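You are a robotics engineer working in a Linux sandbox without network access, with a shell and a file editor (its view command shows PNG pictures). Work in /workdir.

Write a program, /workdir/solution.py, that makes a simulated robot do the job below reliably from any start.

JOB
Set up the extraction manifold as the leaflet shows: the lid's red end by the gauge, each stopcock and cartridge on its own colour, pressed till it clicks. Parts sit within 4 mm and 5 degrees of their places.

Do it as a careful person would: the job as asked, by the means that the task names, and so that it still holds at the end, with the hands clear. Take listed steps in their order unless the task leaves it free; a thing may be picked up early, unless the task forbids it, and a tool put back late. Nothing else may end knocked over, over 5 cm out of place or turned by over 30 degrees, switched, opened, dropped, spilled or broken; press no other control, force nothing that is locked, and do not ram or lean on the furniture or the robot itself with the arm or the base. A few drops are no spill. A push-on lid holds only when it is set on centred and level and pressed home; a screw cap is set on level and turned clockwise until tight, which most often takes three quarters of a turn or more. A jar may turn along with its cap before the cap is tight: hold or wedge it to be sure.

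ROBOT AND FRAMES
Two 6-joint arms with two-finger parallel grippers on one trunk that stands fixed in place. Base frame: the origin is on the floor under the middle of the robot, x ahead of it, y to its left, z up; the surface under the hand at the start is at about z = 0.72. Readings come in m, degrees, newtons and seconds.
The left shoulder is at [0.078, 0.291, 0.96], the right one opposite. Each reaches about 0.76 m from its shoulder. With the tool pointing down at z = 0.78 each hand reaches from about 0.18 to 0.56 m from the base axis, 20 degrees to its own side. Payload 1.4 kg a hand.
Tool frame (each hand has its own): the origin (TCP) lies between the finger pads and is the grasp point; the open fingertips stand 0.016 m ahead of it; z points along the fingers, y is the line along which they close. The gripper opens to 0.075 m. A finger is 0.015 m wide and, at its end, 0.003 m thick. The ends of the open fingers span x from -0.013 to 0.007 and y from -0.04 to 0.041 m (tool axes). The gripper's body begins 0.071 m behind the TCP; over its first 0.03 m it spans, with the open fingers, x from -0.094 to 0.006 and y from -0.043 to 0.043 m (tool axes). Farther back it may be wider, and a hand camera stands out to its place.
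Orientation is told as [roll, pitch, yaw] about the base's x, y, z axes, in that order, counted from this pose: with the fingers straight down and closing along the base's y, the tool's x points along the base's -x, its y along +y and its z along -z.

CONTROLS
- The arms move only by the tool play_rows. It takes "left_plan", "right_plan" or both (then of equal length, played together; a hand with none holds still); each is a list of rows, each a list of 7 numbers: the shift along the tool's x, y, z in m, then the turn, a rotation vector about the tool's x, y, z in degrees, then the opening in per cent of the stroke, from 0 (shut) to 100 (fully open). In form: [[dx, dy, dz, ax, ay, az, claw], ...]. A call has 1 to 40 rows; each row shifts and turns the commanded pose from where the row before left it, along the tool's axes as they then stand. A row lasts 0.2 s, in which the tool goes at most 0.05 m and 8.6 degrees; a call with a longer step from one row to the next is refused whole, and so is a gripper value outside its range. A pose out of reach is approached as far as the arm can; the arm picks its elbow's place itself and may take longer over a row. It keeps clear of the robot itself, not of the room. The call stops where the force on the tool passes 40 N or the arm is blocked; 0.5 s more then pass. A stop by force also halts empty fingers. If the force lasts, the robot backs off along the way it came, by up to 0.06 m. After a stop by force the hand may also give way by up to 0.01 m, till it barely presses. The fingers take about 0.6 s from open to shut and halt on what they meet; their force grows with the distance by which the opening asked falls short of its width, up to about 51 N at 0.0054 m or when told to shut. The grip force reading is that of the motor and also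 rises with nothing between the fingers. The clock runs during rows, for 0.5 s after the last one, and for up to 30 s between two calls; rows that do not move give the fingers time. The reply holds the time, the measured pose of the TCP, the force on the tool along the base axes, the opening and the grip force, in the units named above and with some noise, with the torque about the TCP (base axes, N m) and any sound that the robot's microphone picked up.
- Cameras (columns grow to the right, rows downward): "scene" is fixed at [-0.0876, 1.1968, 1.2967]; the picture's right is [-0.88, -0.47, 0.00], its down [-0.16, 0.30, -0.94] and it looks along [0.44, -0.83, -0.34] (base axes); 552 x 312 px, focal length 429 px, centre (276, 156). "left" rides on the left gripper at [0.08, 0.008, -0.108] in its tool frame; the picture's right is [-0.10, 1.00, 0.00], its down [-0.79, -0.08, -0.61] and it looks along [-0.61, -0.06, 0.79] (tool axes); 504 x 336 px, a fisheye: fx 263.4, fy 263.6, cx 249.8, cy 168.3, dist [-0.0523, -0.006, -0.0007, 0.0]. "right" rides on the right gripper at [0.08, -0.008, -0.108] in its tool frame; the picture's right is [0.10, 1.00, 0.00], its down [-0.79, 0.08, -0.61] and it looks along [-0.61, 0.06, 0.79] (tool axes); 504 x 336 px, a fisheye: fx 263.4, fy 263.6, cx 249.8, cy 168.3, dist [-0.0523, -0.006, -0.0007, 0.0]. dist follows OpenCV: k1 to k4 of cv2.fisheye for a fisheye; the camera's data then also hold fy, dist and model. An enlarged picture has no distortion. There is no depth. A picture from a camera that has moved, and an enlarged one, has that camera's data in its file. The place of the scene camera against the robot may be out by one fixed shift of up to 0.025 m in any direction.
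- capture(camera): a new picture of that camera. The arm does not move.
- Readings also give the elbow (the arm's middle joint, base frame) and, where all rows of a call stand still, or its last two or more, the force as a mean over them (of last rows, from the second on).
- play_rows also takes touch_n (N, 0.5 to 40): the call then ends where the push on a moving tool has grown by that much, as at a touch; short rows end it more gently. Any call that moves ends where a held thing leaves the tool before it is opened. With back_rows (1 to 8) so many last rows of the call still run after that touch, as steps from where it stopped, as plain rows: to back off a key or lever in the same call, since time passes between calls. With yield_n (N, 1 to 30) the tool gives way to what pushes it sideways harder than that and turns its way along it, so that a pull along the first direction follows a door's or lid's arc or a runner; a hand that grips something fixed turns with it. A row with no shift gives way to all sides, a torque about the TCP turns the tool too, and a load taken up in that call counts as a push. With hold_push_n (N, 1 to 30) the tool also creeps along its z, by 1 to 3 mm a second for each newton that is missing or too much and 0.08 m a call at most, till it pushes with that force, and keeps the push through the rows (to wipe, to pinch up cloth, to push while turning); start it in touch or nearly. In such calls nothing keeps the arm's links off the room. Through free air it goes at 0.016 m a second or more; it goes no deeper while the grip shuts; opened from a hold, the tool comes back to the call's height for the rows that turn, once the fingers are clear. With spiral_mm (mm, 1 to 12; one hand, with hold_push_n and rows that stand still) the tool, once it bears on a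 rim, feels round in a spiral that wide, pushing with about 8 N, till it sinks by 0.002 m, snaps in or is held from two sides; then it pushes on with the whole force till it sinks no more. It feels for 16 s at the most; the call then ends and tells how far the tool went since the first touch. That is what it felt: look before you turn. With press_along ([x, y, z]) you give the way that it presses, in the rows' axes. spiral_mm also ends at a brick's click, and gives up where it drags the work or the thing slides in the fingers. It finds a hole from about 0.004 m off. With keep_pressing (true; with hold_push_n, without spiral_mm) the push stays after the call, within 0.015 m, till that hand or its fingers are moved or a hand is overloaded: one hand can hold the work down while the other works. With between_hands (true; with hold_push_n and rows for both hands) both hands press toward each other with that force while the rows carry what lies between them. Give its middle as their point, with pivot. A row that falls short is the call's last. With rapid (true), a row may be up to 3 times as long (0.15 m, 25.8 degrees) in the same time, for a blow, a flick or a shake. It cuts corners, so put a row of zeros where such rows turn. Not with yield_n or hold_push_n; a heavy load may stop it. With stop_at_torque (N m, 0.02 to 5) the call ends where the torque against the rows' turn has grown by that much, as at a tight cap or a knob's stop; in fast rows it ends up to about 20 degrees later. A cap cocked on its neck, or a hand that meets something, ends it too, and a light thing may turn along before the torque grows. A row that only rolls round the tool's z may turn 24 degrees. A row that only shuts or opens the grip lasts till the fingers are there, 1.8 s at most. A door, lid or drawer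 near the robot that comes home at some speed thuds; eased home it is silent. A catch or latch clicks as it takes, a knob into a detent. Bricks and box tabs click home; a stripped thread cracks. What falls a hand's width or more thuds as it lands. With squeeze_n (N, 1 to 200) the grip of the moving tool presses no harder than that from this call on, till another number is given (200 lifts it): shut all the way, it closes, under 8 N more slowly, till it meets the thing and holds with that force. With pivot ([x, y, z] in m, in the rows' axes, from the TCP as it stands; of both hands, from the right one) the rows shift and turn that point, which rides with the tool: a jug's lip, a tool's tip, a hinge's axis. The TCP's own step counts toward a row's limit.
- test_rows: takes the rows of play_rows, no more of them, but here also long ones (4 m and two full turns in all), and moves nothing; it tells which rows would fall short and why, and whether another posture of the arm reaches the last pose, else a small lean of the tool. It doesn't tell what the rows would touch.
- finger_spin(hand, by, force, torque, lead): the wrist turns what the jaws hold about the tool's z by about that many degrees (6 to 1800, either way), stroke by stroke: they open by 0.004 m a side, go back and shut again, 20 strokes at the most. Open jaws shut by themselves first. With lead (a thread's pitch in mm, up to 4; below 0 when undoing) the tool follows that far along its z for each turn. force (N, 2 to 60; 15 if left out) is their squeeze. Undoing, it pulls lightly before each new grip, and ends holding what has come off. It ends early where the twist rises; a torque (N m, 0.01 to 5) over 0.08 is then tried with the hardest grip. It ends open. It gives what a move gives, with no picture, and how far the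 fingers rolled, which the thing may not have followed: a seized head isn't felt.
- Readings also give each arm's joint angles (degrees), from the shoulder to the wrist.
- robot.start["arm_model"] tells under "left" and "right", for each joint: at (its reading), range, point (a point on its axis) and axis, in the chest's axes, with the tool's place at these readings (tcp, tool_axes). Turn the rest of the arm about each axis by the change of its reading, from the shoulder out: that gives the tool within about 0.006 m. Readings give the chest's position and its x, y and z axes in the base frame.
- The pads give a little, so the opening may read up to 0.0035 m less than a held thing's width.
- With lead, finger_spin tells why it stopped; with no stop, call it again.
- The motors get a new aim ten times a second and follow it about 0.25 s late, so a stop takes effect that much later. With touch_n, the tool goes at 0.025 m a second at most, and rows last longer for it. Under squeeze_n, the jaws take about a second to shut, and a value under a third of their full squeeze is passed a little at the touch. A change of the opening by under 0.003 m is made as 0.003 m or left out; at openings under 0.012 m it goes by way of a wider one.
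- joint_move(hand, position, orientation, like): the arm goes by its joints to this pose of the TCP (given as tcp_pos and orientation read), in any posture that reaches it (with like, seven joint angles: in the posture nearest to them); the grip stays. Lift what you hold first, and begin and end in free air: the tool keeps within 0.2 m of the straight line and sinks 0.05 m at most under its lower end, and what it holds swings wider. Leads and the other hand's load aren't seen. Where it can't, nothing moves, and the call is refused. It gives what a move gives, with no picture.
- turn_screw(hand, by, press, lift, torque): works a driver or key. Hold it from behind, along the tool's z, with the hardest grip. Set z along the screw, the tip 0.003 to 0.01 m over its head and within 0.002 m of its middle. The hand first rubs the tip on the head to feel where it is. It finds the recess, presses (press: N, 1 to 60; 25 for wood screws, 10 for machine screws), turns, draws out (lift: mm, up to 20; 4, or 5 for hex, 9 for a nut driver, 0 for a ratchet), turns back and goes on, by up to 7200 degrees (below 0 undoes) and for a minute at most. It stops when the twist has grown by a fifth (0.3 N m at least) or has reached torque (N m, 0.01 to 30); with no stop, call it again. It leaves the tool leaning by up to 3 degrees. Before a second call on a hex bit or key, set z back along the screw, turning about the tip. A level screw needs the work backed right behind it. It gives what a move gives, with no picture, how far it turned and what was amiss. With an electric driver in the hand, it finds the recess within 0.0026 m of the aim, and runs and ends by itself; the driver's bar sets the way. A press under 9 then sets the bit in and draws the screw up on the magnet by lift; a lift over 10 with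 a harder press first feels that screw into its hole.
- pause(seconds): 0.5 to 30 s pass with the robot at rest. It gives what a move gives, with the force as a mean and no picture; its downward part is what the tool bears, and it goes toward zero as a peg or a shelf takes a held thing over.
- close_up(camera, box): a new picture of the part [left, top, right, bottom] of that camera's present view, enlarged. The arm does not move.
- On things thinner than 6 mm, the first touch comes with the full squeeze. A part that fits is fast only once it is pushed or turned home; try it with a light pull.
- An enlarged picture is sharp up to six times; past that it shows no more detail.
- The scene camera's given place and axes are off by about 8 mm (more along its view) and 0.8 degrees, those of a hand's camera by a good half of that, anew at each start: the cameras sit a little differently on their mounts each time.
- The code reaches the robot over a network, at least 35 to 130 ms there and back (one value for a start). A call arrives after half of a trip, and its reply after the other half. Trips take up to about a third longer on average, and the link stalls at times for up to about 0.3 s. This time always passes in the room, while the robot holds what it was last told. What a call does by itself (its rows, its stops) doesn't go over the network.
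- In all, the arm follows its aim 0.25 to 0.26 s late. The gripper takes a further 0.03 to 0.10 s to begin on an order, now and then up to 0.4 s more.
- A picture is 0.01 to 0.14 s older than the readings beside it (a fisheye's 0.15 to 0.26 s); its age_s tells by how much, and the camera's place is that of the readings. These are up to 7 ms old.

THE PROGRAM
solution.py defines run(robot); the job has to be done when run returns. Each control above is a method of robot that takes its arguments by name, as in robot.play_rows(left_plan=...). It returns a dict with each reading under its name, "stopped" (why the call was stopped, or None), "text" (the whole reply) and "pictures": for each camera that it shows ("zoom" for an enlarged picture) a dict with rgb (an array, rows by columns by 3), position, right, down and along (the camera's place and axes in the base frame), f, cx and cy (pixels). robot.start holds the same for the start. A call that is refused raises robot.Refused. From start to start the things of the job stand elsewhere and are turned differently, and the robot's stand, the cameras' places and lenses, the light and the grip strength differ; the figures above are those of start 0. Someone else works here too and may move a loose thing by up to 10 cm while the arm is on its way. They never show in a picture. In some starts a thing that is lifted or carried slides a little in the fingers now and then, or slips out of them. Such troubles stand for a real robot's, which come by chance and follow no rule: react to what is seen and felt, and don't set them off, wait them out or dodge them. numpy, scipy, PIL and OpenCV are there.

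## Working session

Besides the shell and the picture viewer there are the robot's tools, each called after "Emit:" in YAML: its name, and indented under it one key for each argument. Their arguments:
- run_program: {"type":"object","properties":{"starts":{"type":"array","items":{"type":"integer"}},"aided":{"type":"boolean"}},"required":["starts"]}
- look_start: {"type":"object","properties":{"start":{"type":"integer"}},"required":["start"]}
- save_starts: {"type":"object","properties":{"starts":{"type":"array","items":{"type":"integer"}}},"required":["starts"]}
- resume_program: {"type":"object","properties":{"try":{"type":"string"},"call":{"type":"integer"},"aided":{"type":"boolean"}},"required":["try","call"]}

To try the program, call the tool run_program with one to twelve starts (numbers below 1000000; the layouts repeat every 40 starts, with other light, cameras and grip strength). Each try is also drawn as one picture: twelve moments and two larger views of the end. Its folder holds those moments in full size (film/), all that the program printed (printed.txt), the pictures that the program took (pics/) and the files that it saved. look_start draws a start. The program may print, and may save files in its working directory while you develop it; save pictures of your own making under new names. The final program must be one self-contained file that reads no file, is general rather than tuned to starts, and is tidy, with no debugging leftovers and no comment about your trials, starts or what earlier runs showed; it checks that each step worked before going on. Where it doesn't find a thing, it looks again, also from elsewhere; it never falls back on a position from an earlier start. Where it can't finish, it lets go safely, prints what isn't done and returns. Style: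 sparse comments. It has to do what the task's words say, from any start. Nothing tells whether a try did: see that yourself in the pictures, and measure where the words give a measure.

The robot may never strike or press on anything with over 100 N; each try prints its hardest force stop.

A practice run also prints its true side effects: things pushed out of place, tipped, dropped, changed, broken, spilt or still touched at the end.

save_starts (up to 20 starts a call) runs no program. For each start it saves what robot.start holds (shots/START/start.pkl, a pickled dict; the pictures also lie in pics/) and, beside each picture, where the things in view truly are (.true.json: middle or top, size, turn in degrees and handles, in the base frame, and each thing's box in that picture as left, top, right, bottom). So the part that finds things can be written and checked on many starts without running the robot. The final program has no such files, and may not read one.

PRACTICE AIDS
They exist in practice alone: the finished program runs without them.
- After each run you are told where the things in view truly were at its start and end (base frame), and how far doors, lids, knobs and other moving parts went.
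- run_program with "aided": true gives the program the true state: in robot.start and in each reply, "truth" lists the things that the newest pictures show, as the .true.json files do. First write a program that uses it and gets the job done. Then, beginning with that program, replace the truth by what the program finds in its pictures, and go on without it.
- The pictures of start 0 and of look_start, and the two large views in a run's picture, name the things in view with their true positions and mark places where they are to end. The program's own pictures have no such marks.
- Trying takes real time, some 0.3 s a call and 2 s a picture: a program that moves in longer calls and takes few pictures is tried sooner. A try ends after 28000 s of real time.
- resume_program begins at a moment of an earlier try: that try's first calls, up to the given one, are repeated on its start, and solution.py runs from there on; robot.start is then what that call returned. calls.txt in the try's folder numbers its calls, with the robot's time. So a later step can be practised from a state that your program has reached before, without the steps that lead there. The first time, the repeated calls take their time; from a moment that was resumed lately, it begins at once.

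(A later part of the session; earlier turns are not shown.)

```bash
cd /workdir; cat src/10_base.py src/20_arm.py
```

```text
"""Sets up the extraction manifold: carrier, vials, lid, stopcocks, cartridges."""
import math
import os
from dataclasses import dataclass, field, replace
from functools import cache, cached_property
from itertools import combinations, product

os.environ.setdefault("OPENBLAS_NUM_THREADS", "1")

import cv2
import numpy as np

cv2.setNumThreads(1)

DEG = math.pi / 180
EX, EY, EZ = np.eye(3)
TABLE = 0.72
SIDES = {"left": 1, "right": -1}


class Failed(Exception):
    """A step did not work out."""


class Dropped(Failed):
    def __init__(self, arm):
        super().__init__(f"the {arm.held.kind} left the fingers")


# ---------------------------------------------------------------- geometry

def norm(v):
    return np.sqrt((np.asarray(v) ** 2).sum(-1))


def unit(v):
    return np.asarray(v) / (norm(v)[..., None] + 1e-12)


def cross(a, b):
    a, b = np.asarray(a), np.asarray(b)
    return np.stack([a[..., 1] * b[..., 2] - a[..., 2] * b[..., 1],
                     a[..., 2] * b[..., 0] - a[..., 0] * b[..., 2],
                     a[..., 0] * b[..., 1] - a[..., 1] * b[..., 0]], -1)


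def skew(v):
    return cross(np.eye(3), np.asarray(v)[..., None, :])


def wrap(angle):
    return (angle + math.pi) % (2 * math.pi) - math.pi


def turn(axis, angle):
    """Rotation about axis 0, 1 or 2; the angle may be an array."""
    i, j = (axis + 1) % 3, (axis + 2) % 3
    R = np.zeros(np.shape(angle) + (3, 3))
    R[..., axis, axis] = 1
    R[..., i, i] = R[..., j, j] = np.cos(angle)
    R[..., j, i] = np.sin(angle)
    R[..., i, j] = -R[..., j, i]
    return R


def rot(vector):
    return cv2.Rodrigues(np.array(vector, float))[0]


def rotvec(R):
    v = np.array([R[2, 1] - R[1, 2], R[0, 2] - R[2, 0], R[1, 0] - R[0, 1]]) / 2
    sine, cosine = norm(v), (np.trace(R) - 1) / 2
    if sine < 1e-4 and cosine < 0:
        return cv2.Rodrigues(np.ascontiguousarray(R))[0].ravel()
    return v * (math.atan2(sine, cosine) / (sine + 1e-15))


def pose(R=None, p=(0, 0, 0)):
    R, p = np.eye(3) if R is None else R, np.asarray(p, float)
    T = np.zeros(np.broadcast_shapes(R.shape[:-2], p.shape[:-1]) + (4, 4))
    T[..., :3, :3], T[..., :3, 3], T[..., 3, 3] = R, p, 1
    return T


def flat(x, y, z, yaw):
    return pose(turn(2, yaw), (x, y, z))


def inv(T):
    R = np.swapaxes(T[..., :3, :3], -1, -2)
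    return pose(R, -(R @ T[..., :3, 3:])[..., 0])


def apply(T, points):
    return np.asarray(points) @ T[:3, :3].T + T[:3, 3]


def shifted(T, shift):
    return pose(T[..., :3, :3], T[..., :3, 3] + shift)


def turned(T, vector, about):
    R = rot(vector)
    return pose(R @ T[:3, :3], about + R @ (T[:3, 3] - about))


def yaw_of(T):
    return math.atan2(T[1, 0], T[0, 0])


def heading(angle):
    return np.array([math.cos(angle), math.sin(angle), 0.0])


def frame_along(z, x_hint):
    z = unit(z)
    x = unit(x_hint - z * (z @ x_hint))
    return np.stack([x, cross(z, x), z], 1)


# -------------------------------------------------------------- kinematics

DOWN = np.diag([-1.0, 1.0, -1.0])
WRIST_TO_TCP = np.array([0.044, 0.0, 0.16626])
UPPER_ARM, FOREARM, WRIST_LINK = 0.26412, (-0.0601, 0.24503), 0.07422
LOW = np.array([-148, -88, 2, -88, 2, -118]) * DEG
HIGH = np.array([173, 118, 175, 88, 178, 118]) * DEG
STIFFNESS = np.array([80, 80, 80, 10, 10, 10.0])
# A finger's outline in the tool's x and z, with its thickness there.
FINGER = [(0.0055, 0.016, 0.002), (-0.009, 0.016, 0.002), (0.006, -0.012, 0.0065), (-0.032, -0.012, 0.0065),
          (0.006, -0.052, 0.022), (-0.064, -0.052, 0.022)]
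LINK_MASS = np.array([1.4, 1.0, 0.45, 0.4, 0.7])


def shoulder(side):
    return np.array([0.06, 0.3 * SIDES[side], 0.96])


def chain(side, q):
    """Joint origins, joint axes and tool pose; q may be a stack of postures."""
    s, q = SIDES[side], np.asarray(q)
    R1 = turn(2, -s * q[..., 0])
    R2, R3, R4 = (R1 @ turn(1, q[..., 1:k].sum(-1)) for k in (2, 3, 4))
    R6 = R4 @ turn(0, -s * (q[..., 4] - math.pi / 2)) @ turn(2, -s * q[..., 5])
    p1 = shoulder(side) + 0 * R1[..., 0]
    p2 = p1 + 0.0199 * R1[..., 0]
    p3 = p2 + UPPER_ARM * R2[..., 2]
    p4 = p3 + FOREARM[0] * R3[..., 0] + FOREARM[1] * R3[..., 2]
    p5 = p4 + WRIST_LINK * R4[..., 2]
    origins = np.stack([p1, p2, p3, p4, p5, p5], -2)
    axes = np.stack([-s * R1[..., 2], R1[..., 1], R1[..., 1], R1[..., 1],
                     -s * R4[..., 0], -s * R6[..., 2]], -2)
    return origins, axes, pose(R6, p5 + R6 @ WRIST_TO_TCP)


def fk(side, q):
    return chain(side, q)[2]


def ik(side, T):
    """Joint angles for tool poses, and their slack (rad) to limits and singular postures."""
    s, R = SIDES[side], T[..., :3, :3]
    w = T[..., :3, 3] - R @ WRIST_TO_TCP - shoulder(side)
    azimuth = np.arctan2(w[..., 1], w[..., 0])
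    L = turn(2, -azimuth) @ R
    lean = -np.arcsin(np.clip(L[..., 1, 2], -1, 1))
    pitch = np.arctan2(L[..., 0, 2], L[..., 2, 2]) % (2 * math.pi)
    M = turn(0, -lean) @ turn(1, -pitch) @ L
    r = np.hypot(w[..., 0], w[..., 1]) - 0.0199 - WRIST_LINK * np.sin(pitch)
    z = w[..., 2] - WRIST_LINK * np.cos(pitch)
    fore = math.hypot(*FOREARM)
    c = (r * r + z * z - UPPER_ARM ** 2 - fore ** 2) / (2 * UPPER_ARM * fore)
    bend = np.arccos(np.clip(c, -1, 1))
    q2 = np.arctan2(r, z) - np.arctan2(fore * np.sin(bend), UPPER_ARM + fore * np.cos(bend))
    q3 = bend + math.atan2(-FOREARM[0], FOREARM[1])
    q = np.stack([-s * azimuth, q2, q3, pitch - q2 - q3, math.pi / 2 - s * lean,
                  -s * np.arctan2(M[..., 1, 0], M[..., 0, 0])], -1)
    slack = np.minimum(np.minimum(q - LOW, HIGH - q).min(-1), 72 * DEG - abs(lean))
    return q, np.minimum(slack, (bend - 12 * DEG) / 2 - np.maximum(c - 1, 0))


def jacobian(side, q, point=None):
    """Rows: velocity of the point (the TCP by default), then angular velocity."""
    origins, axes, T = chain(side, q)
    point = T[..., :3, 3] if point is None else point
    return np.swapaxes(np.concatenate([cross(axes, point[..., None, :] - origins), axes], -1), -1, -2)


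def gravity_torque(side, q):
    origins, axes, T = chain(side, q)
    wrist, ahead = origins[..., 4, :], T[..., :3, 2]
    centres = np.stack([(origins[..., k, :] + origins[..., k + 1, :]) / 2 for k in (1, 2, 3)]
                       + [wrist + 0.02 * ahead, wrist + 0.075 * ahead + 0.005 * T[..., :3, 0]], -2)
    borne = LINK_MASS * (np.arange(1, 6) >= np.arange(6)[:, None])
    lever = borne @ centres - borne.sum(1)[:, None] * origins
    return (cross(lever, -9.81 * EZ) * axes).sum(-1)


# ------------------------------------------------------------------ the arms

SAG = np.array([0, 0.05, 0.07, 0.2, 0.3, 0]) * DEG
LASH = np.array([0.12, 0.05, 0.03, 0.07, 0.1, 0.16]) * DEG
LOADED_LASH = np.array([0, 0.04, 0.0, 0.13, 0.08, 0.07]) * DEG
DRAG = np.array([0.33, 0.3, 0.4, 0.6, 0.8, 0.7]) * DEG
DRAG_PER_NM = np.array([0, 0.11, 0.11, 0.45, 0.3, 0]) * DEG
STROKE = 0.075
LEAN = turned(np.eye(4), (0, -1.1 * DEG, 0), np.array([0.28, 0, TABLE]))


def read_pose(reply, side):
    roll, pitch, yaw = np.array(reply[side + "_orientation"]) * DEG
    return pose(turn(2, yaw) @ turn(1, pitch) @ turn(0, roll) @ DOWN, reply[side + "_tcp_pos"])


class Arm:
    """One soft arm. Callers deal in true poses; offsets, sag and friction are made up for here."""

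    def __init__(self, robot, side):
        self.robot, self.side = robot, side
        self.offset, self.base = np.zeros(6), LEAN
        self.claw, self.weight, self.way = 100.0, 0.0, np.zeros(6)
        self.held = self.grasp = None
        # Lag of each joint behind its command: (drag + drag per N m * load) * way + bias.
        self.lag = np.stack([DRAG, DRAG_PER_NM, np.zeros(6)], 1)
        self.lag_cov = np.array([np.diag([0.25 * DEG, 0.3 * k + 1e-6, 0.3 * DEG]) ** 2 for k in DRAG_PER_NM])
        self.read(robot.start)
        self.resync()
        picture = robot.start["pictures"][side]
        self.mount = inv(read_pose(robot.start, side)) @ picture_pose(picture)
        self.lens, self.cast = Lens(picture), np.ones(3, np.float32)

    def read(self, reply):
        self.reply, side = reply, self.side
        q = np.array(reply[side + "_joint angles"])[[0, 1, 3, 4, 5, 6]] * DEG
        J = jacobian(side, q)[:3]
        miss = np.array(reply[side + "_tcp_pos"]) - fk(side, q)[:3, 3]
        self.motor = q + J.T @ np.linalg.solve(J @ J.T + 0.05 * np.eye(3), miss)
        self.gap = reply[side + "_finger_gap"]
        if self.held:
            self.held.pose = self.tool @ inv(self.grasp)
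        self.force = np.array(reply.get(side + "_mean force", reply[side + "_ft_force"]))

    def resync(self):
        self.aim = self.motor.copy()
        self.aim_pose = fk(self.side, self.aim)

    def wind(self, q, way):
        """How far the links stand from the motors."""
        torque = gravity_torque(self.side, q)
        return self.offset + SAG * torque + LOADED_LASH * np.tanh(torque / 0.05) - LASH * way

    @property
    def q(self):
        return self.motor + self.wind(self.motor, self.way)

    @property
    def tool(self):
        return self.fk(self.q)

    def hold(self, thing, place):
        self.held, thing.pose, self.grasp = thing, place, inv(place) @ self.tool

    @property
    def tip(self):
        """The held thing's lower end in the tool frame."""
        return inv(self.grasp)[:3, 3]

    def tool_for(self, station, height):
        return shifted(station.pose, height * EZ) @ self.grasp

    def fk(self, q):
        return self.base @ fk(self.side, q)

    def ik(self, T):
        return ik(self.side, inv(self.base) @ T)

    def jacobian(self, q, point=None):
        point = None if point is None else apply(inv(self.base), point)
        return np.kron(np.eye(2), self.base[:3, :3]) @ jacobian(self.side, q, point)

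    def _lag_terms(self, q, way):
        load = abs(gravity_torque(self.side, q))
        return np.stack([way, way * load, np.ones_like(load)], -1)

    def lead(self, q, way, push=(0, 0, 0), at=None):
        """How far the command must lie beyond the motors to move this way and push so."""
        J = self.jacobian(q, at)[..., :3, :]
        torque = (np.asarray(push) + self.weight * EZ) @ J
        return (self._lag_terms(q, way) * self.lag).sum(-1) + torque / STIFFNESS

    def learn(self, moved):
        terms = self._lag_terms(self.motor, self.way)
        miss = self.aim - self.motor - self.lead(self.motor, self.way)
        for j in np.flatnonzero(moved & (abs(miss) < 1.5 * DEG)):
            self.lag_cov[j][2, 2] += (0.03 * DEG) ** 2
            spread = self.lag_cov[j] @ terms[j]
            gain = spread / (terms[j] @ spread + (0.2 * DEG) ** 2)
            self.lag[j] += gain * miss[j]
            self.lag_cov[j] -= np.outer(gain, spread)

    def rows(self, aims):
        """Rows of play_rows that lead through these commanded joint angles."""
        rows = []
        for aim in aims:
            aim = np.clip(aim, LOW + [0, 0, 14 * DEG, 0, 0, 0], HIGH)
            step = inv(self.aim_pose) @ fk(self.side, aim)
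            parts = int(max(norm(step[:3, 3]) / 0.047, norm(rotvec(step[:3, :3])) / (8.2 * DEG))) + 1
            for k in range(1, parts + 1):
                T = fk(self.side, self.aim + (aim - self.aim) * k / parts)
                step = inv(self.aim_pose) @ T
                rows.append([*step[:3, 3].tolist(), *(rotvec(step[:3, :3]) / DEG).tolist(), self.claw])
                self.aim_pose = T
            self.aim = aim
        return rows

    def aims_for(self, path):
        """Commands that make the links follow these joint angles, one row each."""
        path = np.array(path)
        here, way, ways = self.q, self.way.copy(), []
        for k, q in enumerate(path):
            soon = path[min(k + 2, len(path) - 1)] - here
            way = np.where(abs(soon) > 0.08 * DEG, np.sign(soon), way)
            here = np.where((q - here) * way > 0, q, here)
            ways.append(way)
        ways, self.way = np.array(ways), way
        return path - self.wind(path, ways) + self.lead(path, ways)

    def send(self, aims, **options):
        note_aims(self, aims)
        return play({self: self.rows(aims)}, **options)

    def follow(self, path, free=True, **options):
        before = self.motor
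        stopped = self.send(self.aims_for(path), **options)
        if free and not stopped and not self.weight:
            self.learn((self.motor - before) * self.way > 0.5 * DEG)
        return stopped

    def glide(self, goal, step=0.01, **options):
        path = self.line_path(goal, step)
        return self.follow(path + path[-1:] * 2, **options)

    def settle(self, goal, point, within, tries=3):
        """Nudges the joints till a point in the tool frame is where the goal pose has it."""
        q = self.ik(goal)[0]
        for _ in range(tries):
            if norm(apply(self.tool, point) - apply(goal, point)) < within:
                break
            miss = q - self.q
            way = np.where(abs(miss) > 0.1 * DEG, np.sign(miss), 0)
            back = q - self.wind(q, way) + self.lead(q, way)
            aim = np.where(way == self.way, self.aim + miss, np.where(way == 0, self.aim, back))
            self.way = np.where(way == 0, self.way, way)
            self.send([aim] * 3)
        note("settle", _, 1000 * (apply(self.tool, point) - apply(goal, point)), (self.q - q) / DEG)

    def set_gap(self, gap):
        self.claw = float(np.clip(100 * gap / STROKE, 0, 100))

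    def grip(self, gap, rows=3, **options):
        self.set_gap(gap)
        self.send([self.aim] * rows, **options)

    def press(self, goal, push, at, rows=4):
        """Makes for a pose, with a push that grows over the rows, at a point of the tool."""
        q = self.ik(goal)[0]
        self.way = np.where(abs(q - self.q) > 0.08 * DEG, np.sign(q - self.q), self.way)
        aim = q - self.wind(q, self.way) + self.lead(q, self.way, push, apply(goal, at))
        return self.send([*np.linspace(self.aim, aim, rows + 1)[1:], aim, aim])

    def joint_path(self, goal, start=None, pace=1.0):
        start = self.q if start is None else start
        T = fk(self.side, np.linspace(start, goal, 9))
        steps = inv(T[:-1]) @ T[1:]
        need = max(norm(steps[:, :3, 3]).max() / 0.04, max(norm(rotvec(s[:3, :3])) for s in steps) / (7 * DEG))
        return list(np.linspace(start, goal, int(8 * need / pace) + 2)[1:])

    def line_path(self, goal, step=0.01, start=None):
        start = self.tool if start is None else start
        spin = rotvec(goal[:3, :3] @ start[:3, :3].T)
        shift = goal[:3, 3] - start[:3, 3]
        count = int(max(norm(shift) / step, norm(spin) / (4 * DEG))) + 1
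        poses = [pose(rot(spin * t) @ start[:3, :3], start[:3, 3] + shift * t)
                 for t in np.linspace(0, 1, count + 1)[1:]]
        return list(self.ik(np.array(poses))[0])


def play(plans, **options):
    """Plays the rows of one or both arms; tells why they were stopped, if they were."""
    length = max(len(rows) for rows in plans.values())
    for first in range(0, length, 40):
        count = min(40, length - first)
        named = {arm.side + "_plan": (rows[first:] + [[0] * 6 + [arm.claw]] * count)[:count]
                 for arm, rows in plans.items()}
        reply = next(iter(plans)).robot.play_rows(**named, **options)
        for arm in plans:
            arm.read(reply)
            if reply["stopped"]:
                arm.resync()
        note_reply(reply, plans)
        for arm in plans:
            if arm.held and ("left the tool" in reply["text"] or arm.claw == 0 and arm.gap < arm.width - 0.005):
                raise Dropped(arm)
        if reply["stopped"]:
            return reply["stopped"]
    return None
```

```bash
cd /workdir; cat src/30_view.py src/35_shapes.py src/36_models.py
```

```text
# ---------------------------------------------------------------- the cameras

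OFFSET_SPREAD = np.array([1.2, 0.5, 0.7, 1.8, 1.6, 2.2]) * DEG
MOUNT_SPREAD = np.array([0.003] * 3 + [0.45 * DEG] * 3)
WOBBLE = np.array([0.1, 0.06, 0.06, 0.08, 0.08, 0.12]) * DEG
OPEN_TIPS = np.array([[0.0028, -0.04, 0.015], [0.0038, 0.04, 0.015]])


def picture_pose(picture):
    u, _, vt = np.linalg.svd(np.array([picture["right"], picture["down"], picture["along"]]).T)
    return pose(u @ vt, picture["position"])


def sample(image, pixels, how=cv2.INTER_LINEAR):
    """The image at these pixels; zero outside."""
    shape = pixels.shape[:-1]
    count = math.prod(shape)
    grid = np.full((count // 1024 + 1, 1024, 2), -9, np.float32)
    grid.reshape(-1, 2)[:count] = np.clip(pixels.reshape(-1, 2), -9, 2000)
    return cv2.remap(image, grid, None, how).reshape((-1,) + image.shape[2:])[:count].reshape(shape + image.shape[2:])


class Lens:
    def __init__(self, picture):
        self.f = np.array([picture["f"], picture.get("fy", picture["f"])])
        self.centre = np.array([picture["cx"], picture["cy"]]) - 0.5
        self.dist = picture["dist"] if picture.get("model") == "fisheye" else None
        self.size = np.array(picture["rgb"].shape[1::-1])

    def _stretch(self, angle):
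        a = angle * angle
        return 1 + a * (self.dist[0] + a * (self.dist[1] + a * (self.dist[2] + a * self.dist[3])))

    def project(self, X):
        if self.dist is None:
            return self.centre + self.f * X[..., :2] / np.maximum(X[..., 2:], 1e-6)
        r = np.hypot(X[..., 0], X[..., 1]) + 1e-12
        angle = np.minimum(np.arctan2(r, X[..., 2]), 1.6)
        return self.centre + self.f * X[..., :2] * (angle * self._stretch(angle) / r)[..., None]

    def rays(self, pixels):
        xy = (np.asarray(pixels) - self.centre) / self.f
        if self.dist is None:
            return unit(np.concatenate([xy, np.ones_like(xy[..., :1])], -1))
        angle = r = np.minimum(norm(xy)[..., None], 1.3) + 1e-12
        for _ in range(8):
            angle = r / self._stretch(angle)
        return unit(np.concatenate([xy * np.sin(angle) / r, np.cos(angle)], -1))

    def slope(self, X):
        """How the pixels move with the points."""
        here = self.project(X)
        return np.stack([(self.project(X + 1e-6 * axis) - here) / 1e-6 for axis in np.eye(3)], -1)


def hand_mask(lens, mount, gap):
    """Where a hand's camera sees past its gripper."""
    mask = np.ones(lens.size[::-1], np.uint8)
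    if lens.dist is not None:
        mask[:] = 0
        cv2.circle(mask, lens.centre.round().astype(int), int(0.94 * lens.f[0]), 1, -1)
    blocks = [[(x, s * (gap / 2 + y), z) for x, z, thick in FINGER for y in (-0.0004, thick + 0.0015)] for s in (1, -1)]
    blocks.append([(x, y, z) for x in (-0.094, 0.008) for y in (-0.066, 0.066) for z in (-0.052, -0.08)])
    for corners in map(np.array, blocks):
        t = np.linspace(0, 0.5, 4)[:, None, None, None]
        points = (corners * t + corners[:, None] * (1 - t)).reshape(-1, 3)
        pixels = np.clip(lens.project(apply(inv(mount), points)), -5000, 5000)
        cv2.fillConvexPoly(mask, cv2.convexHull(pixels.round().astype(np.int32)), 0)
    return cv2.erode(mask, np.ones((5, 5)), borderValue=0)


class View:
    """A hand camera's picture with the place it was taken from."""

    def __init__(self, picture, arm, other_arm=(np.zeros((0, 3)), np.zeros(0))):
        self.rgb, self.lens, self.arm, self.other_arm = picture["rgb"], Lens(picture), arm, other_arm
        self.motor, self.way, self.gap = arm.motor, arm.way, arm.gap
        self.place()

    def place(self, nudge=0.0):
        self.q = self.motor + self.arm.wind(self.motor, self.way) + nudge
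        self.tool = self.arm.fk(self.q)
        self.pose = self.tool @ self.arm.mount
        self.eye = self.pose[:3, 3]

    @cached_property
    def mask(self):
        return hand_mask(self.lens, self.arm.mount, self.gap)

    @cached_property
    def balanced(self):
        """The picture with the bench at about 1 in each channel."""
        rgb = self.rgb.astype(np.float32) / self.arm.cast
        thin = rgb[::4, ::4][self.mask[::4, ::4] > 0]
        plain = thin[np.ptp(thin, axis=1) < 0.12 * thin.max(1)].mean(1)
        return rgb / np.float32(np.clip(np.median(np.r_[plain, 160]), 120, 200))

    def local(self, points):
        return (np.asarray(points) - self.eye) @ self.pose[:3, :3]

    def project(self, points):
        return self.lens.project(self.local(points))

    def rays(self, pixels):
        return self.lens.rays(pixels) @ self.pose[:3, :3].T

    def sees(self, pixels):
        return sample(self.mask, pixels, cv2.INTER_NEAREST) > 0


def fingertips(views):
    """The pixels of the open fingertips, which stay dark whatever passes behind them."""
    bright = np.sort([v.rgb.max(2) for v in views], 0)[-3].astype(np.float32)
    tips = []
    for u, v in views[0].lens.project(apply(inv(views[0].arm.mount), OPEN_TIPS)).round().astype(int):
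        patch = cv2.resize(bright[v - 30:v + 30, u - 30:u + 30], None, fx=4, fy=4, interpolation=cv2.INTER_CUBIC)
        dark = patch < np.percentile(patch, [3, 60]).mean()
        _, labels, stats, _ = cv2.connectedComponentsWithStats(dark.astype(np.uint8))
        top = np.argwhere(labels == 1 + stats[1:, 4].argmax())[:480, ::-1]
        tips.append((top.mean(0) + 0.5) / 4 - 30.5 + (u, v))
    return np.array(tips)


def features(view):
    mask = cv2.erode(hand_mask(view.lens, view.arm.mount, view.gap), np.ones((9, 9)))
    sift = cv2.SIFT_create(900, 3, 0.02, 10, 1.3, cv2.CV_32F, True)
    keys, marks = sift.detectAndCompute(cv2.cvtColor(view.rgb, cv2.COLOR_RGB2GRAY), mask)
    if marks is None:
        return np.zeros((0, 3)), np.zeros((0, 128), np.float32)
    return view.lens.rays([k.pt for k in keys]), np.sqrt(marks / (marks.sum(1, keepdims=True) + 1e-6))


def match_features(views):
    """Likely matches: two views, the rays in their cameras, and the features' numbers in the first."""
    found, pairs = [features(v) for v in views], []
    for i, j in combinations(range(len(views)), 2):
        (rays_i, marks_i), (rays_j, marks_j) = found[i], found[j]
        base = views[j].eye - views[i].eye
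        if min(len(rays_i), len(rays_j)) < 10 or norm(base) < 0.02:
            continue
        alike = marks_i @ marks_j.T
        a, b = np.arange(len(alike)), alike.argmax(1)
        best, mutual = alike[a, b], alike.argmax(0)[b] == a
        alike[a, b] = 0
        distinct = 1 - best < 0.68 * (1 - alike.max(1))
        U, V = rays_i @ views[i].pose[:3, :3].T, rays_j[b] @ views[j].pose[:3, :3].T
        meet = (abs(cross(U, V) @ unit(base)) < 0.2) & ((U - V) @ unit(base) > -0.05)
        a = a[mutual & distinct & meet]
        if len(a) >= 8:
            pairs.append((i, j, rays_i[a], rays_j[b[a]], a))
    return pairs


def calibrate(arms, views):
    """Fits joint offsets and camera mounts so that the rays of matched features meet."""
    pairs = match_features(views)
    mounts = [arm.mount for arm in arms]
    tips = [fingertips([v for v in views if v.arm is arm]) for arm in arms]
    spread = np.concatenate([OFFSET_SPREAD, MOUNT_SPREAD] * 2 + [WOBBLE] * len(views))
    x = np.zeros(len(spread))
    for scale in np.r_[np.geomspace(0.06, 0.0015, 14), [0.0015] * 5]:
        H, g = np.diag(spread ** -2.0), x / spread ** 2
        for k, arm in enumerate(arms):
            own = slice(12 * k + 6, 12 * k + 12)
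            arm.offset = x[12 * k:12 * k + 6].copy()
            arm.mount = mounts[k] @ pose(rot(x[own][3:]), x[own][:3])
            X = apply(inv(arm.mount), OPEN_TIPS)
            slope = arm.lens.slope(X)
            J = np.concatenate([-slope, slope @ skew(X)], -1).reshape(4, 6) / 0.4
            H[own, own] += J.T @ J
            g[own] += J.T @ (arm.lens.project(X) - tips[k]).ravel() / 0.4
        moves = np.zeros((len(views), 6, len(x)))
        for i, v in enumerate(views):
            own, k = slice(24 + 6 * i, 30 + 6 * i), 12 * arms.index(v.arm)
            v.place(x[own])
            moves[i, :, own] = moves[i, :, k:k + 6] = v.arm.jacobian(v.q, v.eye)
            moves[i, :3, k + 6:k + 9] = moves[i, 3:, k + 9:k + 12] = v.pose[:3, :3]
        for i, j, U, V, _ in pairs:
            U, V = U @ views[i].pose[:3, :3].T, V @ views[j].pose[:3, :3].T
            t, n = views[j].eye - views[i].eye, cross(U, V)
            across = 2 * t - U * (U @ t)[:, None] - V * (V @ t)[:, None]
            size = np.sqrt(across @ t + 1e-6)[:, None]
            miss = (n @ t)[:, None] / size
            by_t = n - miss * across / size
            J = np.hstack([-by_t, cross(U, cross(V, t)), by_t, cross(V, cross(t, U))]) / size
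            weight = (scale ** 2 / (scale ** 2 + miss ** 2)) ** 2 / (4 * scale * 0.0015)
            M = np.vstack([moves[i], moves[j]])
            H += M.T @ (J.T @ (J * weight)) @ M
            g += M.T @ (J.T @ (miss * weight))[:, 0]
        x -= np.linalg.solve(H, g)
    return landmarks(views, pairs)


def landmarks(views, pairs):
    """The points on which at least three views agree."""
    guesses = {}
    for i, j, U, V, numbers in pairs:
        U, V = U @ views[i].pose[:3, :3].T, V @ views[j].pose[:3, :3].T
        t, c = views[j].eye - views[i].eye, np.minimum((U * V).sum(1), 0.9999)
        along_u, along_v = (U @ t - c * (V @ t)) / (1 - c * c), (c * (U @ t) - V @ t) / (1 - c * c)
        P = U * along_u[:, None]
        good = (c < 0.985) & (along_u > 0.1) & (along_v > 0.1) & (norm(P - t - V * along_v[:, None]) < 0.002)
        for number, point in zip(numbers[good], P[good] + views[i].eye):
            guesses.setdefault((i, number), []).append(point)
    points = [np.median(g, 0) for g in guesses.values() if len(g) > 1 and np.ptp(g, axis=0).max() < 0.008]
    return np.array(points).reshape(-1, 3)


def bench_cast(views):
    """The camera's colour cast, from the grey bench."""
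    bench = np.stack(np.meshgrid(np.arange(0.3, 0.7, 0.01), np.arange(-0.4, 0.5, 0.01), TABLE), -1).reshape(-1, 3)
    seen = np.concatenate([sample(v.rgb, pixels[v.sees(pixels)]) for v in views for pixels in [v.project(bench)]]) + 1.0
    return np.median(seen / seen.mean(1, keepdims=True), 0).astype(np.float32)
# ------------------------------------------------------------------- shapes

COLOURS = ["red", "orange", "yellow", "green", "blue", "purple"]
WHITE, GREY, DARK, AMBER, GLASS, BRASS, GLOSS, OWN = range(6, 14)
UNKNOWN = -1

# Each paint's hue and its width, least and most saturation, least and most brightness.
PAINTS = np.array([
    (1.5, 9, 0.3, 9, 0.3, 9), (21.5, 9, 0.33, 9, 0.45, 9), (47, 11, 0.3, 9, 0.4, 9),
    (135, 18, 0.29, 9, 0.2, 9), (224, 18, 0.25, 9, 0.2, 9), (270.5, 18, 0.2, 9, 0.2, 9),
    (0, 999, -9, 0.2, 0.55, 9), (0, 999, -9, 0.16, 0.25, 1.3), (0, 999, -9, 9, -9, 0.8),
    (0, 999, -9, 9, -9, 0.8), (145, 45, 0.06, 0.32, 0.3, 1.5), (55, 25, 0.25, 9, 0.3, 9),
    (0, 999, -9, 9, -9, 9), (0, 999, -9, 9, -9, 9)], np.float32)


def hsv_of(rgb):
    return cv2.cvtColor(np.asarray(rgb, np.float32).reshape(-1, 1, 3), cv2.COLOR_RGB2HSV).reshape(rgb.shape)


def likeness(paint, hsv):
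    """From 0 to 1: how well these colours suit the paint."""
    hue, width, least, most, dimmest, brightest = np.moveaxis(PAINTS[paint], -1, 0)
    h, s, v = np.moveaxis(hsv, -1, 0)
    margin = np.minimum((width - abs((h - hue + 180) % 360 - 180)) / (0.6 * width), (most - s) / 0.08)
    margin = np.minimum(margin, (s - least) / (0.4 * abs(least)))
    return np.clip(0.5 + np.minimum(margin, np.minimum(v - dimmest, brightest - v) / 0.16), 0, 1)


@dataclass
class Solids:
    """Boxes (size: half lengths) and round solids (size: lower radius, upper radius, half height)."""
    pose: np.ndarray
    size: np.ndarray
    round: np.ndarray
    paint: np.ndarray
    mark: np.ndarray

    @staticmethod
    def join(groups):
        return Solids(*(np.concatenate(column) for column in zip(*(astuple(g) for g in groups))))

    def __getitem__(self, which):
        return Solids(*(column[which] for column in astuple(self)))

    def __len__(self):
        return len(self.size)

    def bounds(self):
        wide = np.where(self.round, self.size[:, :2].max(1), norm(self.size[:, :2]))
        return self.pose[:, :3, 3], np.hypot(wide, self.size[:, 2])

    def points(self, k, U):
        """Points on solids k, from coordinates that run from -1 to 1."""
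        size = self.size[k]
        radius = (size[:, 0] + size[:, 1] + (size[:, 1] - size[:, 0]) * U[:, 2]) / 2
        size[:, :2] = np.where(self.round[k, None], radius[:, None], size[:, :2])
        return np.einsum("nij,nj->ni", self.pose[k, :3, :3], U * size) + self.pose[k, :3, 3]

    def cast(self, eye, rays):
        """For each ray the depth of its first hit, the solid (-1 for none) and the face."""
        centres, radii = self.bounds()
        near = norm(centres - eye) ** 2 - np.maximum(rays @ (centres - eye).T, 0) ** 2 < radii ** 2
        n, k = np.nonzero(near)
        o = np.einsum("kij,ki->kj", self.pose[:, :3, :3], eye - centres)[k]
        d = np.einsum("nij,ni->nj", self.pose[k, :3, :3], rays[n]) + 1e-12
        size, rounded = self.size[k], self.round[k]
        half = np.where(rounded[:, None], size + (1, 1, 0), size)
        enter, leave = (-np.sign(d) * half - o) / d, ((np.sign(d) * half - o) / d).min(1)
        face, t = enter.argmax(1), enter.max(1)
        taper = (size[:, 1] - size[:, 0]) / (2 * size[:, 2])
        r, dr = size[:, :2].mean(1) + taper * o[:, 2], taper * d[:, 2]
        a = (d[:, :2] ** 2).sum(1) - dr * dr
        b, c = (o[:, :2] * d[:, :2]).sum(1) - r * dr, (o[:, :2] ** 2).sum(1) - r * r
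        side = rounded & ((a * t + 2 * b) * t + c > 0)
        wall = (-b - np.sqrt(np.maximum(b * b - a * c, 0))) / (a + 1e-15)
        hit = ~side | ((b * b > a * c) & (wall >= t))
        t, face = np.where(side, wall, t), np.where(side, 0, face)
        order = np.flatnonzero(hit & (t < leave) & (t > 0))
        order = order[np.argsort(-t[order])]
        depth, solid, faces = np.full(len(rays), np.inf), np.full(len(rays), -1), np.zeros(len(rays), int)
        depth[n[order]], solid[n[order]], faces[n[order]] = t[order], k[order], face[order]
        return depth, solid, faces


def astuple(solids):
    return solids.pose, solids.size, solids.round, solids.paint, solids.mark


def solid(paint, place, size, rounded, mark=False):
    return Solids(place[None], np.array([size]) / 1000, np.array([rounded]), np.array([paint]), np.array([mark]))


def box(paint, length, width, low, high, x=0, y=0):
    """Like all the solids' measures, these are in millimetres."""
    return solid(paint, pose(None, np.array([x, y, (low + high) / 2]) / 1000), (length / 2, width / 2, (high - low) / 2), False)


def tube(paint, radius, low, high, top_radius=None, x=0, y=0, mark=False):
    place = pose(None, np.array([x, y, (low + high) / 2]) / 1000)
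    return solid(paint, place, (radius, top_radius or radius, (high - low) / 2), True, mark)


def disc(paint, radius, height, x=0, layer=1):
    """A hole or a printed spot."""
    return tube(paint, radius, height - 0.02, height + 0.02 * layer, x=x, mark=True)


def stub(paint, radius, length, axis, centre):
    """A round solid that lies along x (0) or y (1)."""
    return solid(paint, pose(turn(1 - axis, math.pi / 2), np.array(centre) / 1000), (radius, radius, length / 2), True)


class Shape:
    """Solids, with points along their edges half a millimetre apart."""

    def __init__(self, *groups):
        self.solids = solids = Solids.join(groups)
        curves = []
        for k, size in enumerate(solids.size):
            if not solids.round[k]:
                for axis, a, b in product(range(3), (-1, 1), (-1, 1)):
                    curves.append((k, 2 * size[axis], lambda t, n=axis, a=a, b=b: np.roll([1.9 * t - 0.95, a + 0 * t, b + 0 * t], n, 0)))
                continue
            for end in (1,) if solids.mark[k] else (-1, 1):
                ring = 2 * math.pi * size[(end + 1) // 2]
                curves.append((k, ring, lambda t, z=end: [np.cos(2 * math.pi * t), np.sin(2 * math.pi * t), z + 0 * t]))
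            for side in () if solids.mark[k] else (-1, 1):
                curves.append((k, 2 * size[2], lambda t, s=side: [0 * t, 2 * s + 0 * t, 1.8 * t - 0.9]))
        parts = []
        for k, length, curve in curves:
            count = int(length / 0.0005) + 1
            t = (np.arange(count) + 0.5) / count
            parts.append((np.full(count, k), np.transpose(curve(t)), np.transpose(curve(t + 1 / count))))
        self.k, self.here, self.next = (np.concatenate(column) for column in zip(*parts))
        self.lot = (np.arange(len(self.k)) * 0.618034) % 1

    def edges(self, eye):
        """Edge points and their successors, with the flanks of round solids as seen from the eye."""
        solids = self.solids
        e = np.einsum("kij,ki->kj", solids.pose[:, :3, :3], eye - solids.pose[:, :3, 3])
        taper = (solids.size[:, 1] - solids.size[:, 0]) / (2 * solids.size[:, 2])
        spread = np.arccos(np.clip((solids.size[:, :2].mean(1) + taper * e[:, 2]) / (norm(e[:, :2]) + 1e-9), -1, 1))
        flank = abs(self.here[:, 1]) > 1.5
        angle = np.arctan2(e[:, 1], e[:, 0])[self.k[flank]] + self.here[flank, 1] / 2 * spread[self.k[flank]]
        here, onward = self.here.copy(), self.next.copy()
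        here[flank, :2] = onward[flank, :2] = np.stack([np.cos(angle), np.sin(angle)], 1)
        return here, onward
def row(pitch):
    return (np.arange(6) - 2.5) * pitch


def rack(height, hole):
    return Shape(box(GREY, 236, 44, 0, height), *(disc(DARK, hole, height, x) for x in row(40)))


def luer(paint):
    return tube(paint, 1.3, 0, 1.9, 2.35), tube(paint, 2.35, 1.9, 9)


# A part's z runs up from its tip. The gauge is at the tank's -x end, and so is the lid's red spot.
GAUGE = np.array([-92.5, -65, 58])
FITTINGS = stub(DARK, 16.5, 14, 1, GAUGE), stub(BRASS, 4.5, 20, 0, (-132, 0, 49))
SHAPES = {
    "tank": Shape(box(GLASS, 242.5, 99.5, 3, 115.5), *FITTINGS,
                  *(tube(DARK, 7.8, 0, 3, x=x, y=y) for x in (-104.5, 104.5) for y in (-35, 35))),
    "carrier": Shape(box(WHITE, 228, 84, 0, 4), box(WHITE, 220, 32, 4, 12.5), box(WHITE, 220, 32, 55, 67),
                     *(box(WHITE, 7, 32, 12.5, 55, x) for x in (-106.5, 106.5)),
                     *(disc(UNKNOWN, 8.45, z, x) for x in row(35) for z in (12.5, 67))),
    "lid": Shape(box(WHITE, 232, 88, 0, 8.8), box(WHITE, 243.5, 99.6, 8.8, 15), box(WHITE, 216, 28, 15, 32),
                 *(disc(paint, radius, 32, x, layer) for colour, x in enumerate(row(35))
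                   for paint, radius, layer in ((colour, 11, 1), (WHITE, 3.9, 2), (DARK, 2.3, 3)))),
    "vial rack": rack(32, 8.8), "stopcock rack": rack(18, 2.7), "cartridge rack": rack(32, 7.7),
    "vial": Shape(tube(GLOSS, 7.8, 0, 74), tube(WHITE, 7.8, 74, 82), tube(AMBER, 7.8, 82, 92),
                  disc(UNKNOWN, 7.82, 92), disc(DARK, 6.7, 92, layer=2)),
    "stopcock": Shape(*luer(OWN), tube(OWN, 6.47, 9, 41), disc(OWN, 3.7, 41),
                      stub(WHITE, 4, 5.5, 1, (0, -6.75, 20)), box(WHITE, 3.3, 2.4, 13.2, 26.7, y=-10.7)),
    "cartridge": Shape(*luer(WHITE), tube(WHITE, 4, 9, 12, 7.5), tube(WHITE, 7.5, 12, 35), tube(OWN, 7.5, 35, 63),
                       tube(WHITE, 7.5, 63, 71), tube(WHITE, 10.5, 71, 73), disc(UNKNOWN, 5.9, 73)),
}
HULLS = {kind: shape.solids[~shape.solids.mark] for kind, shape in SHAPES.items()} | {
    "tank": Solids.join([*FITTINGS, *(box(GLASS, 244, 5, 0, 118, y=y) for y in (-47.5, 47.5)),
                         *(box(GLASS, 5, 100, 0, 118, x) for x in (-119.5, 119.5))]),
    "vial": tube(AMBER, 8, 0, 92),
    "stopcock": Solids.join([tube(OWN, 2.4, 0, 9), tube(OWN, 6.5, 9, 41), box(WHITE, 4, 6, 13, 27, y=-9)]),
    "cartridge": Solids.join([tube(WHITE, 2.4, 0, 9), tube(WHITE, 7.5, 10, 71), tube(WHITE, 10.5, 71, 73)]),
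}
EXTENT = {kind: np.array(size) / 1000 for kind, size in {
    "tank": (244, 100, 118), "carrier": (228, 84, 67), "lid": (244, 100, 32),
    "vial rack": (236, 44, 32), "stopcock rack": (236, 44, 18), "cartridge rack": (236, 44, 32),
    "vial": (16, 16, 92), "stopcock": (13, 13, 41), "cartridge": (15, 15, 73)}.items()}
# The height of a part's tip in its rack.
SEAT = {"vial": 0.007, "stopcock": 0.009, "cartridge": 0.007}
SUNK = {kind: EXTENT[kind + " rack"][2] - seat for kind, seat in SEAT.items()}
# Of a part on its side: the middle of its colour, that point's height, and the slope of its axis.
LYING = {"vial": (0.04, 0.008, 0), "stopcock": (0.025, 0.0065, 0), "cartridge": (0.049, 0.0094, 2.9 * DEG)}
```

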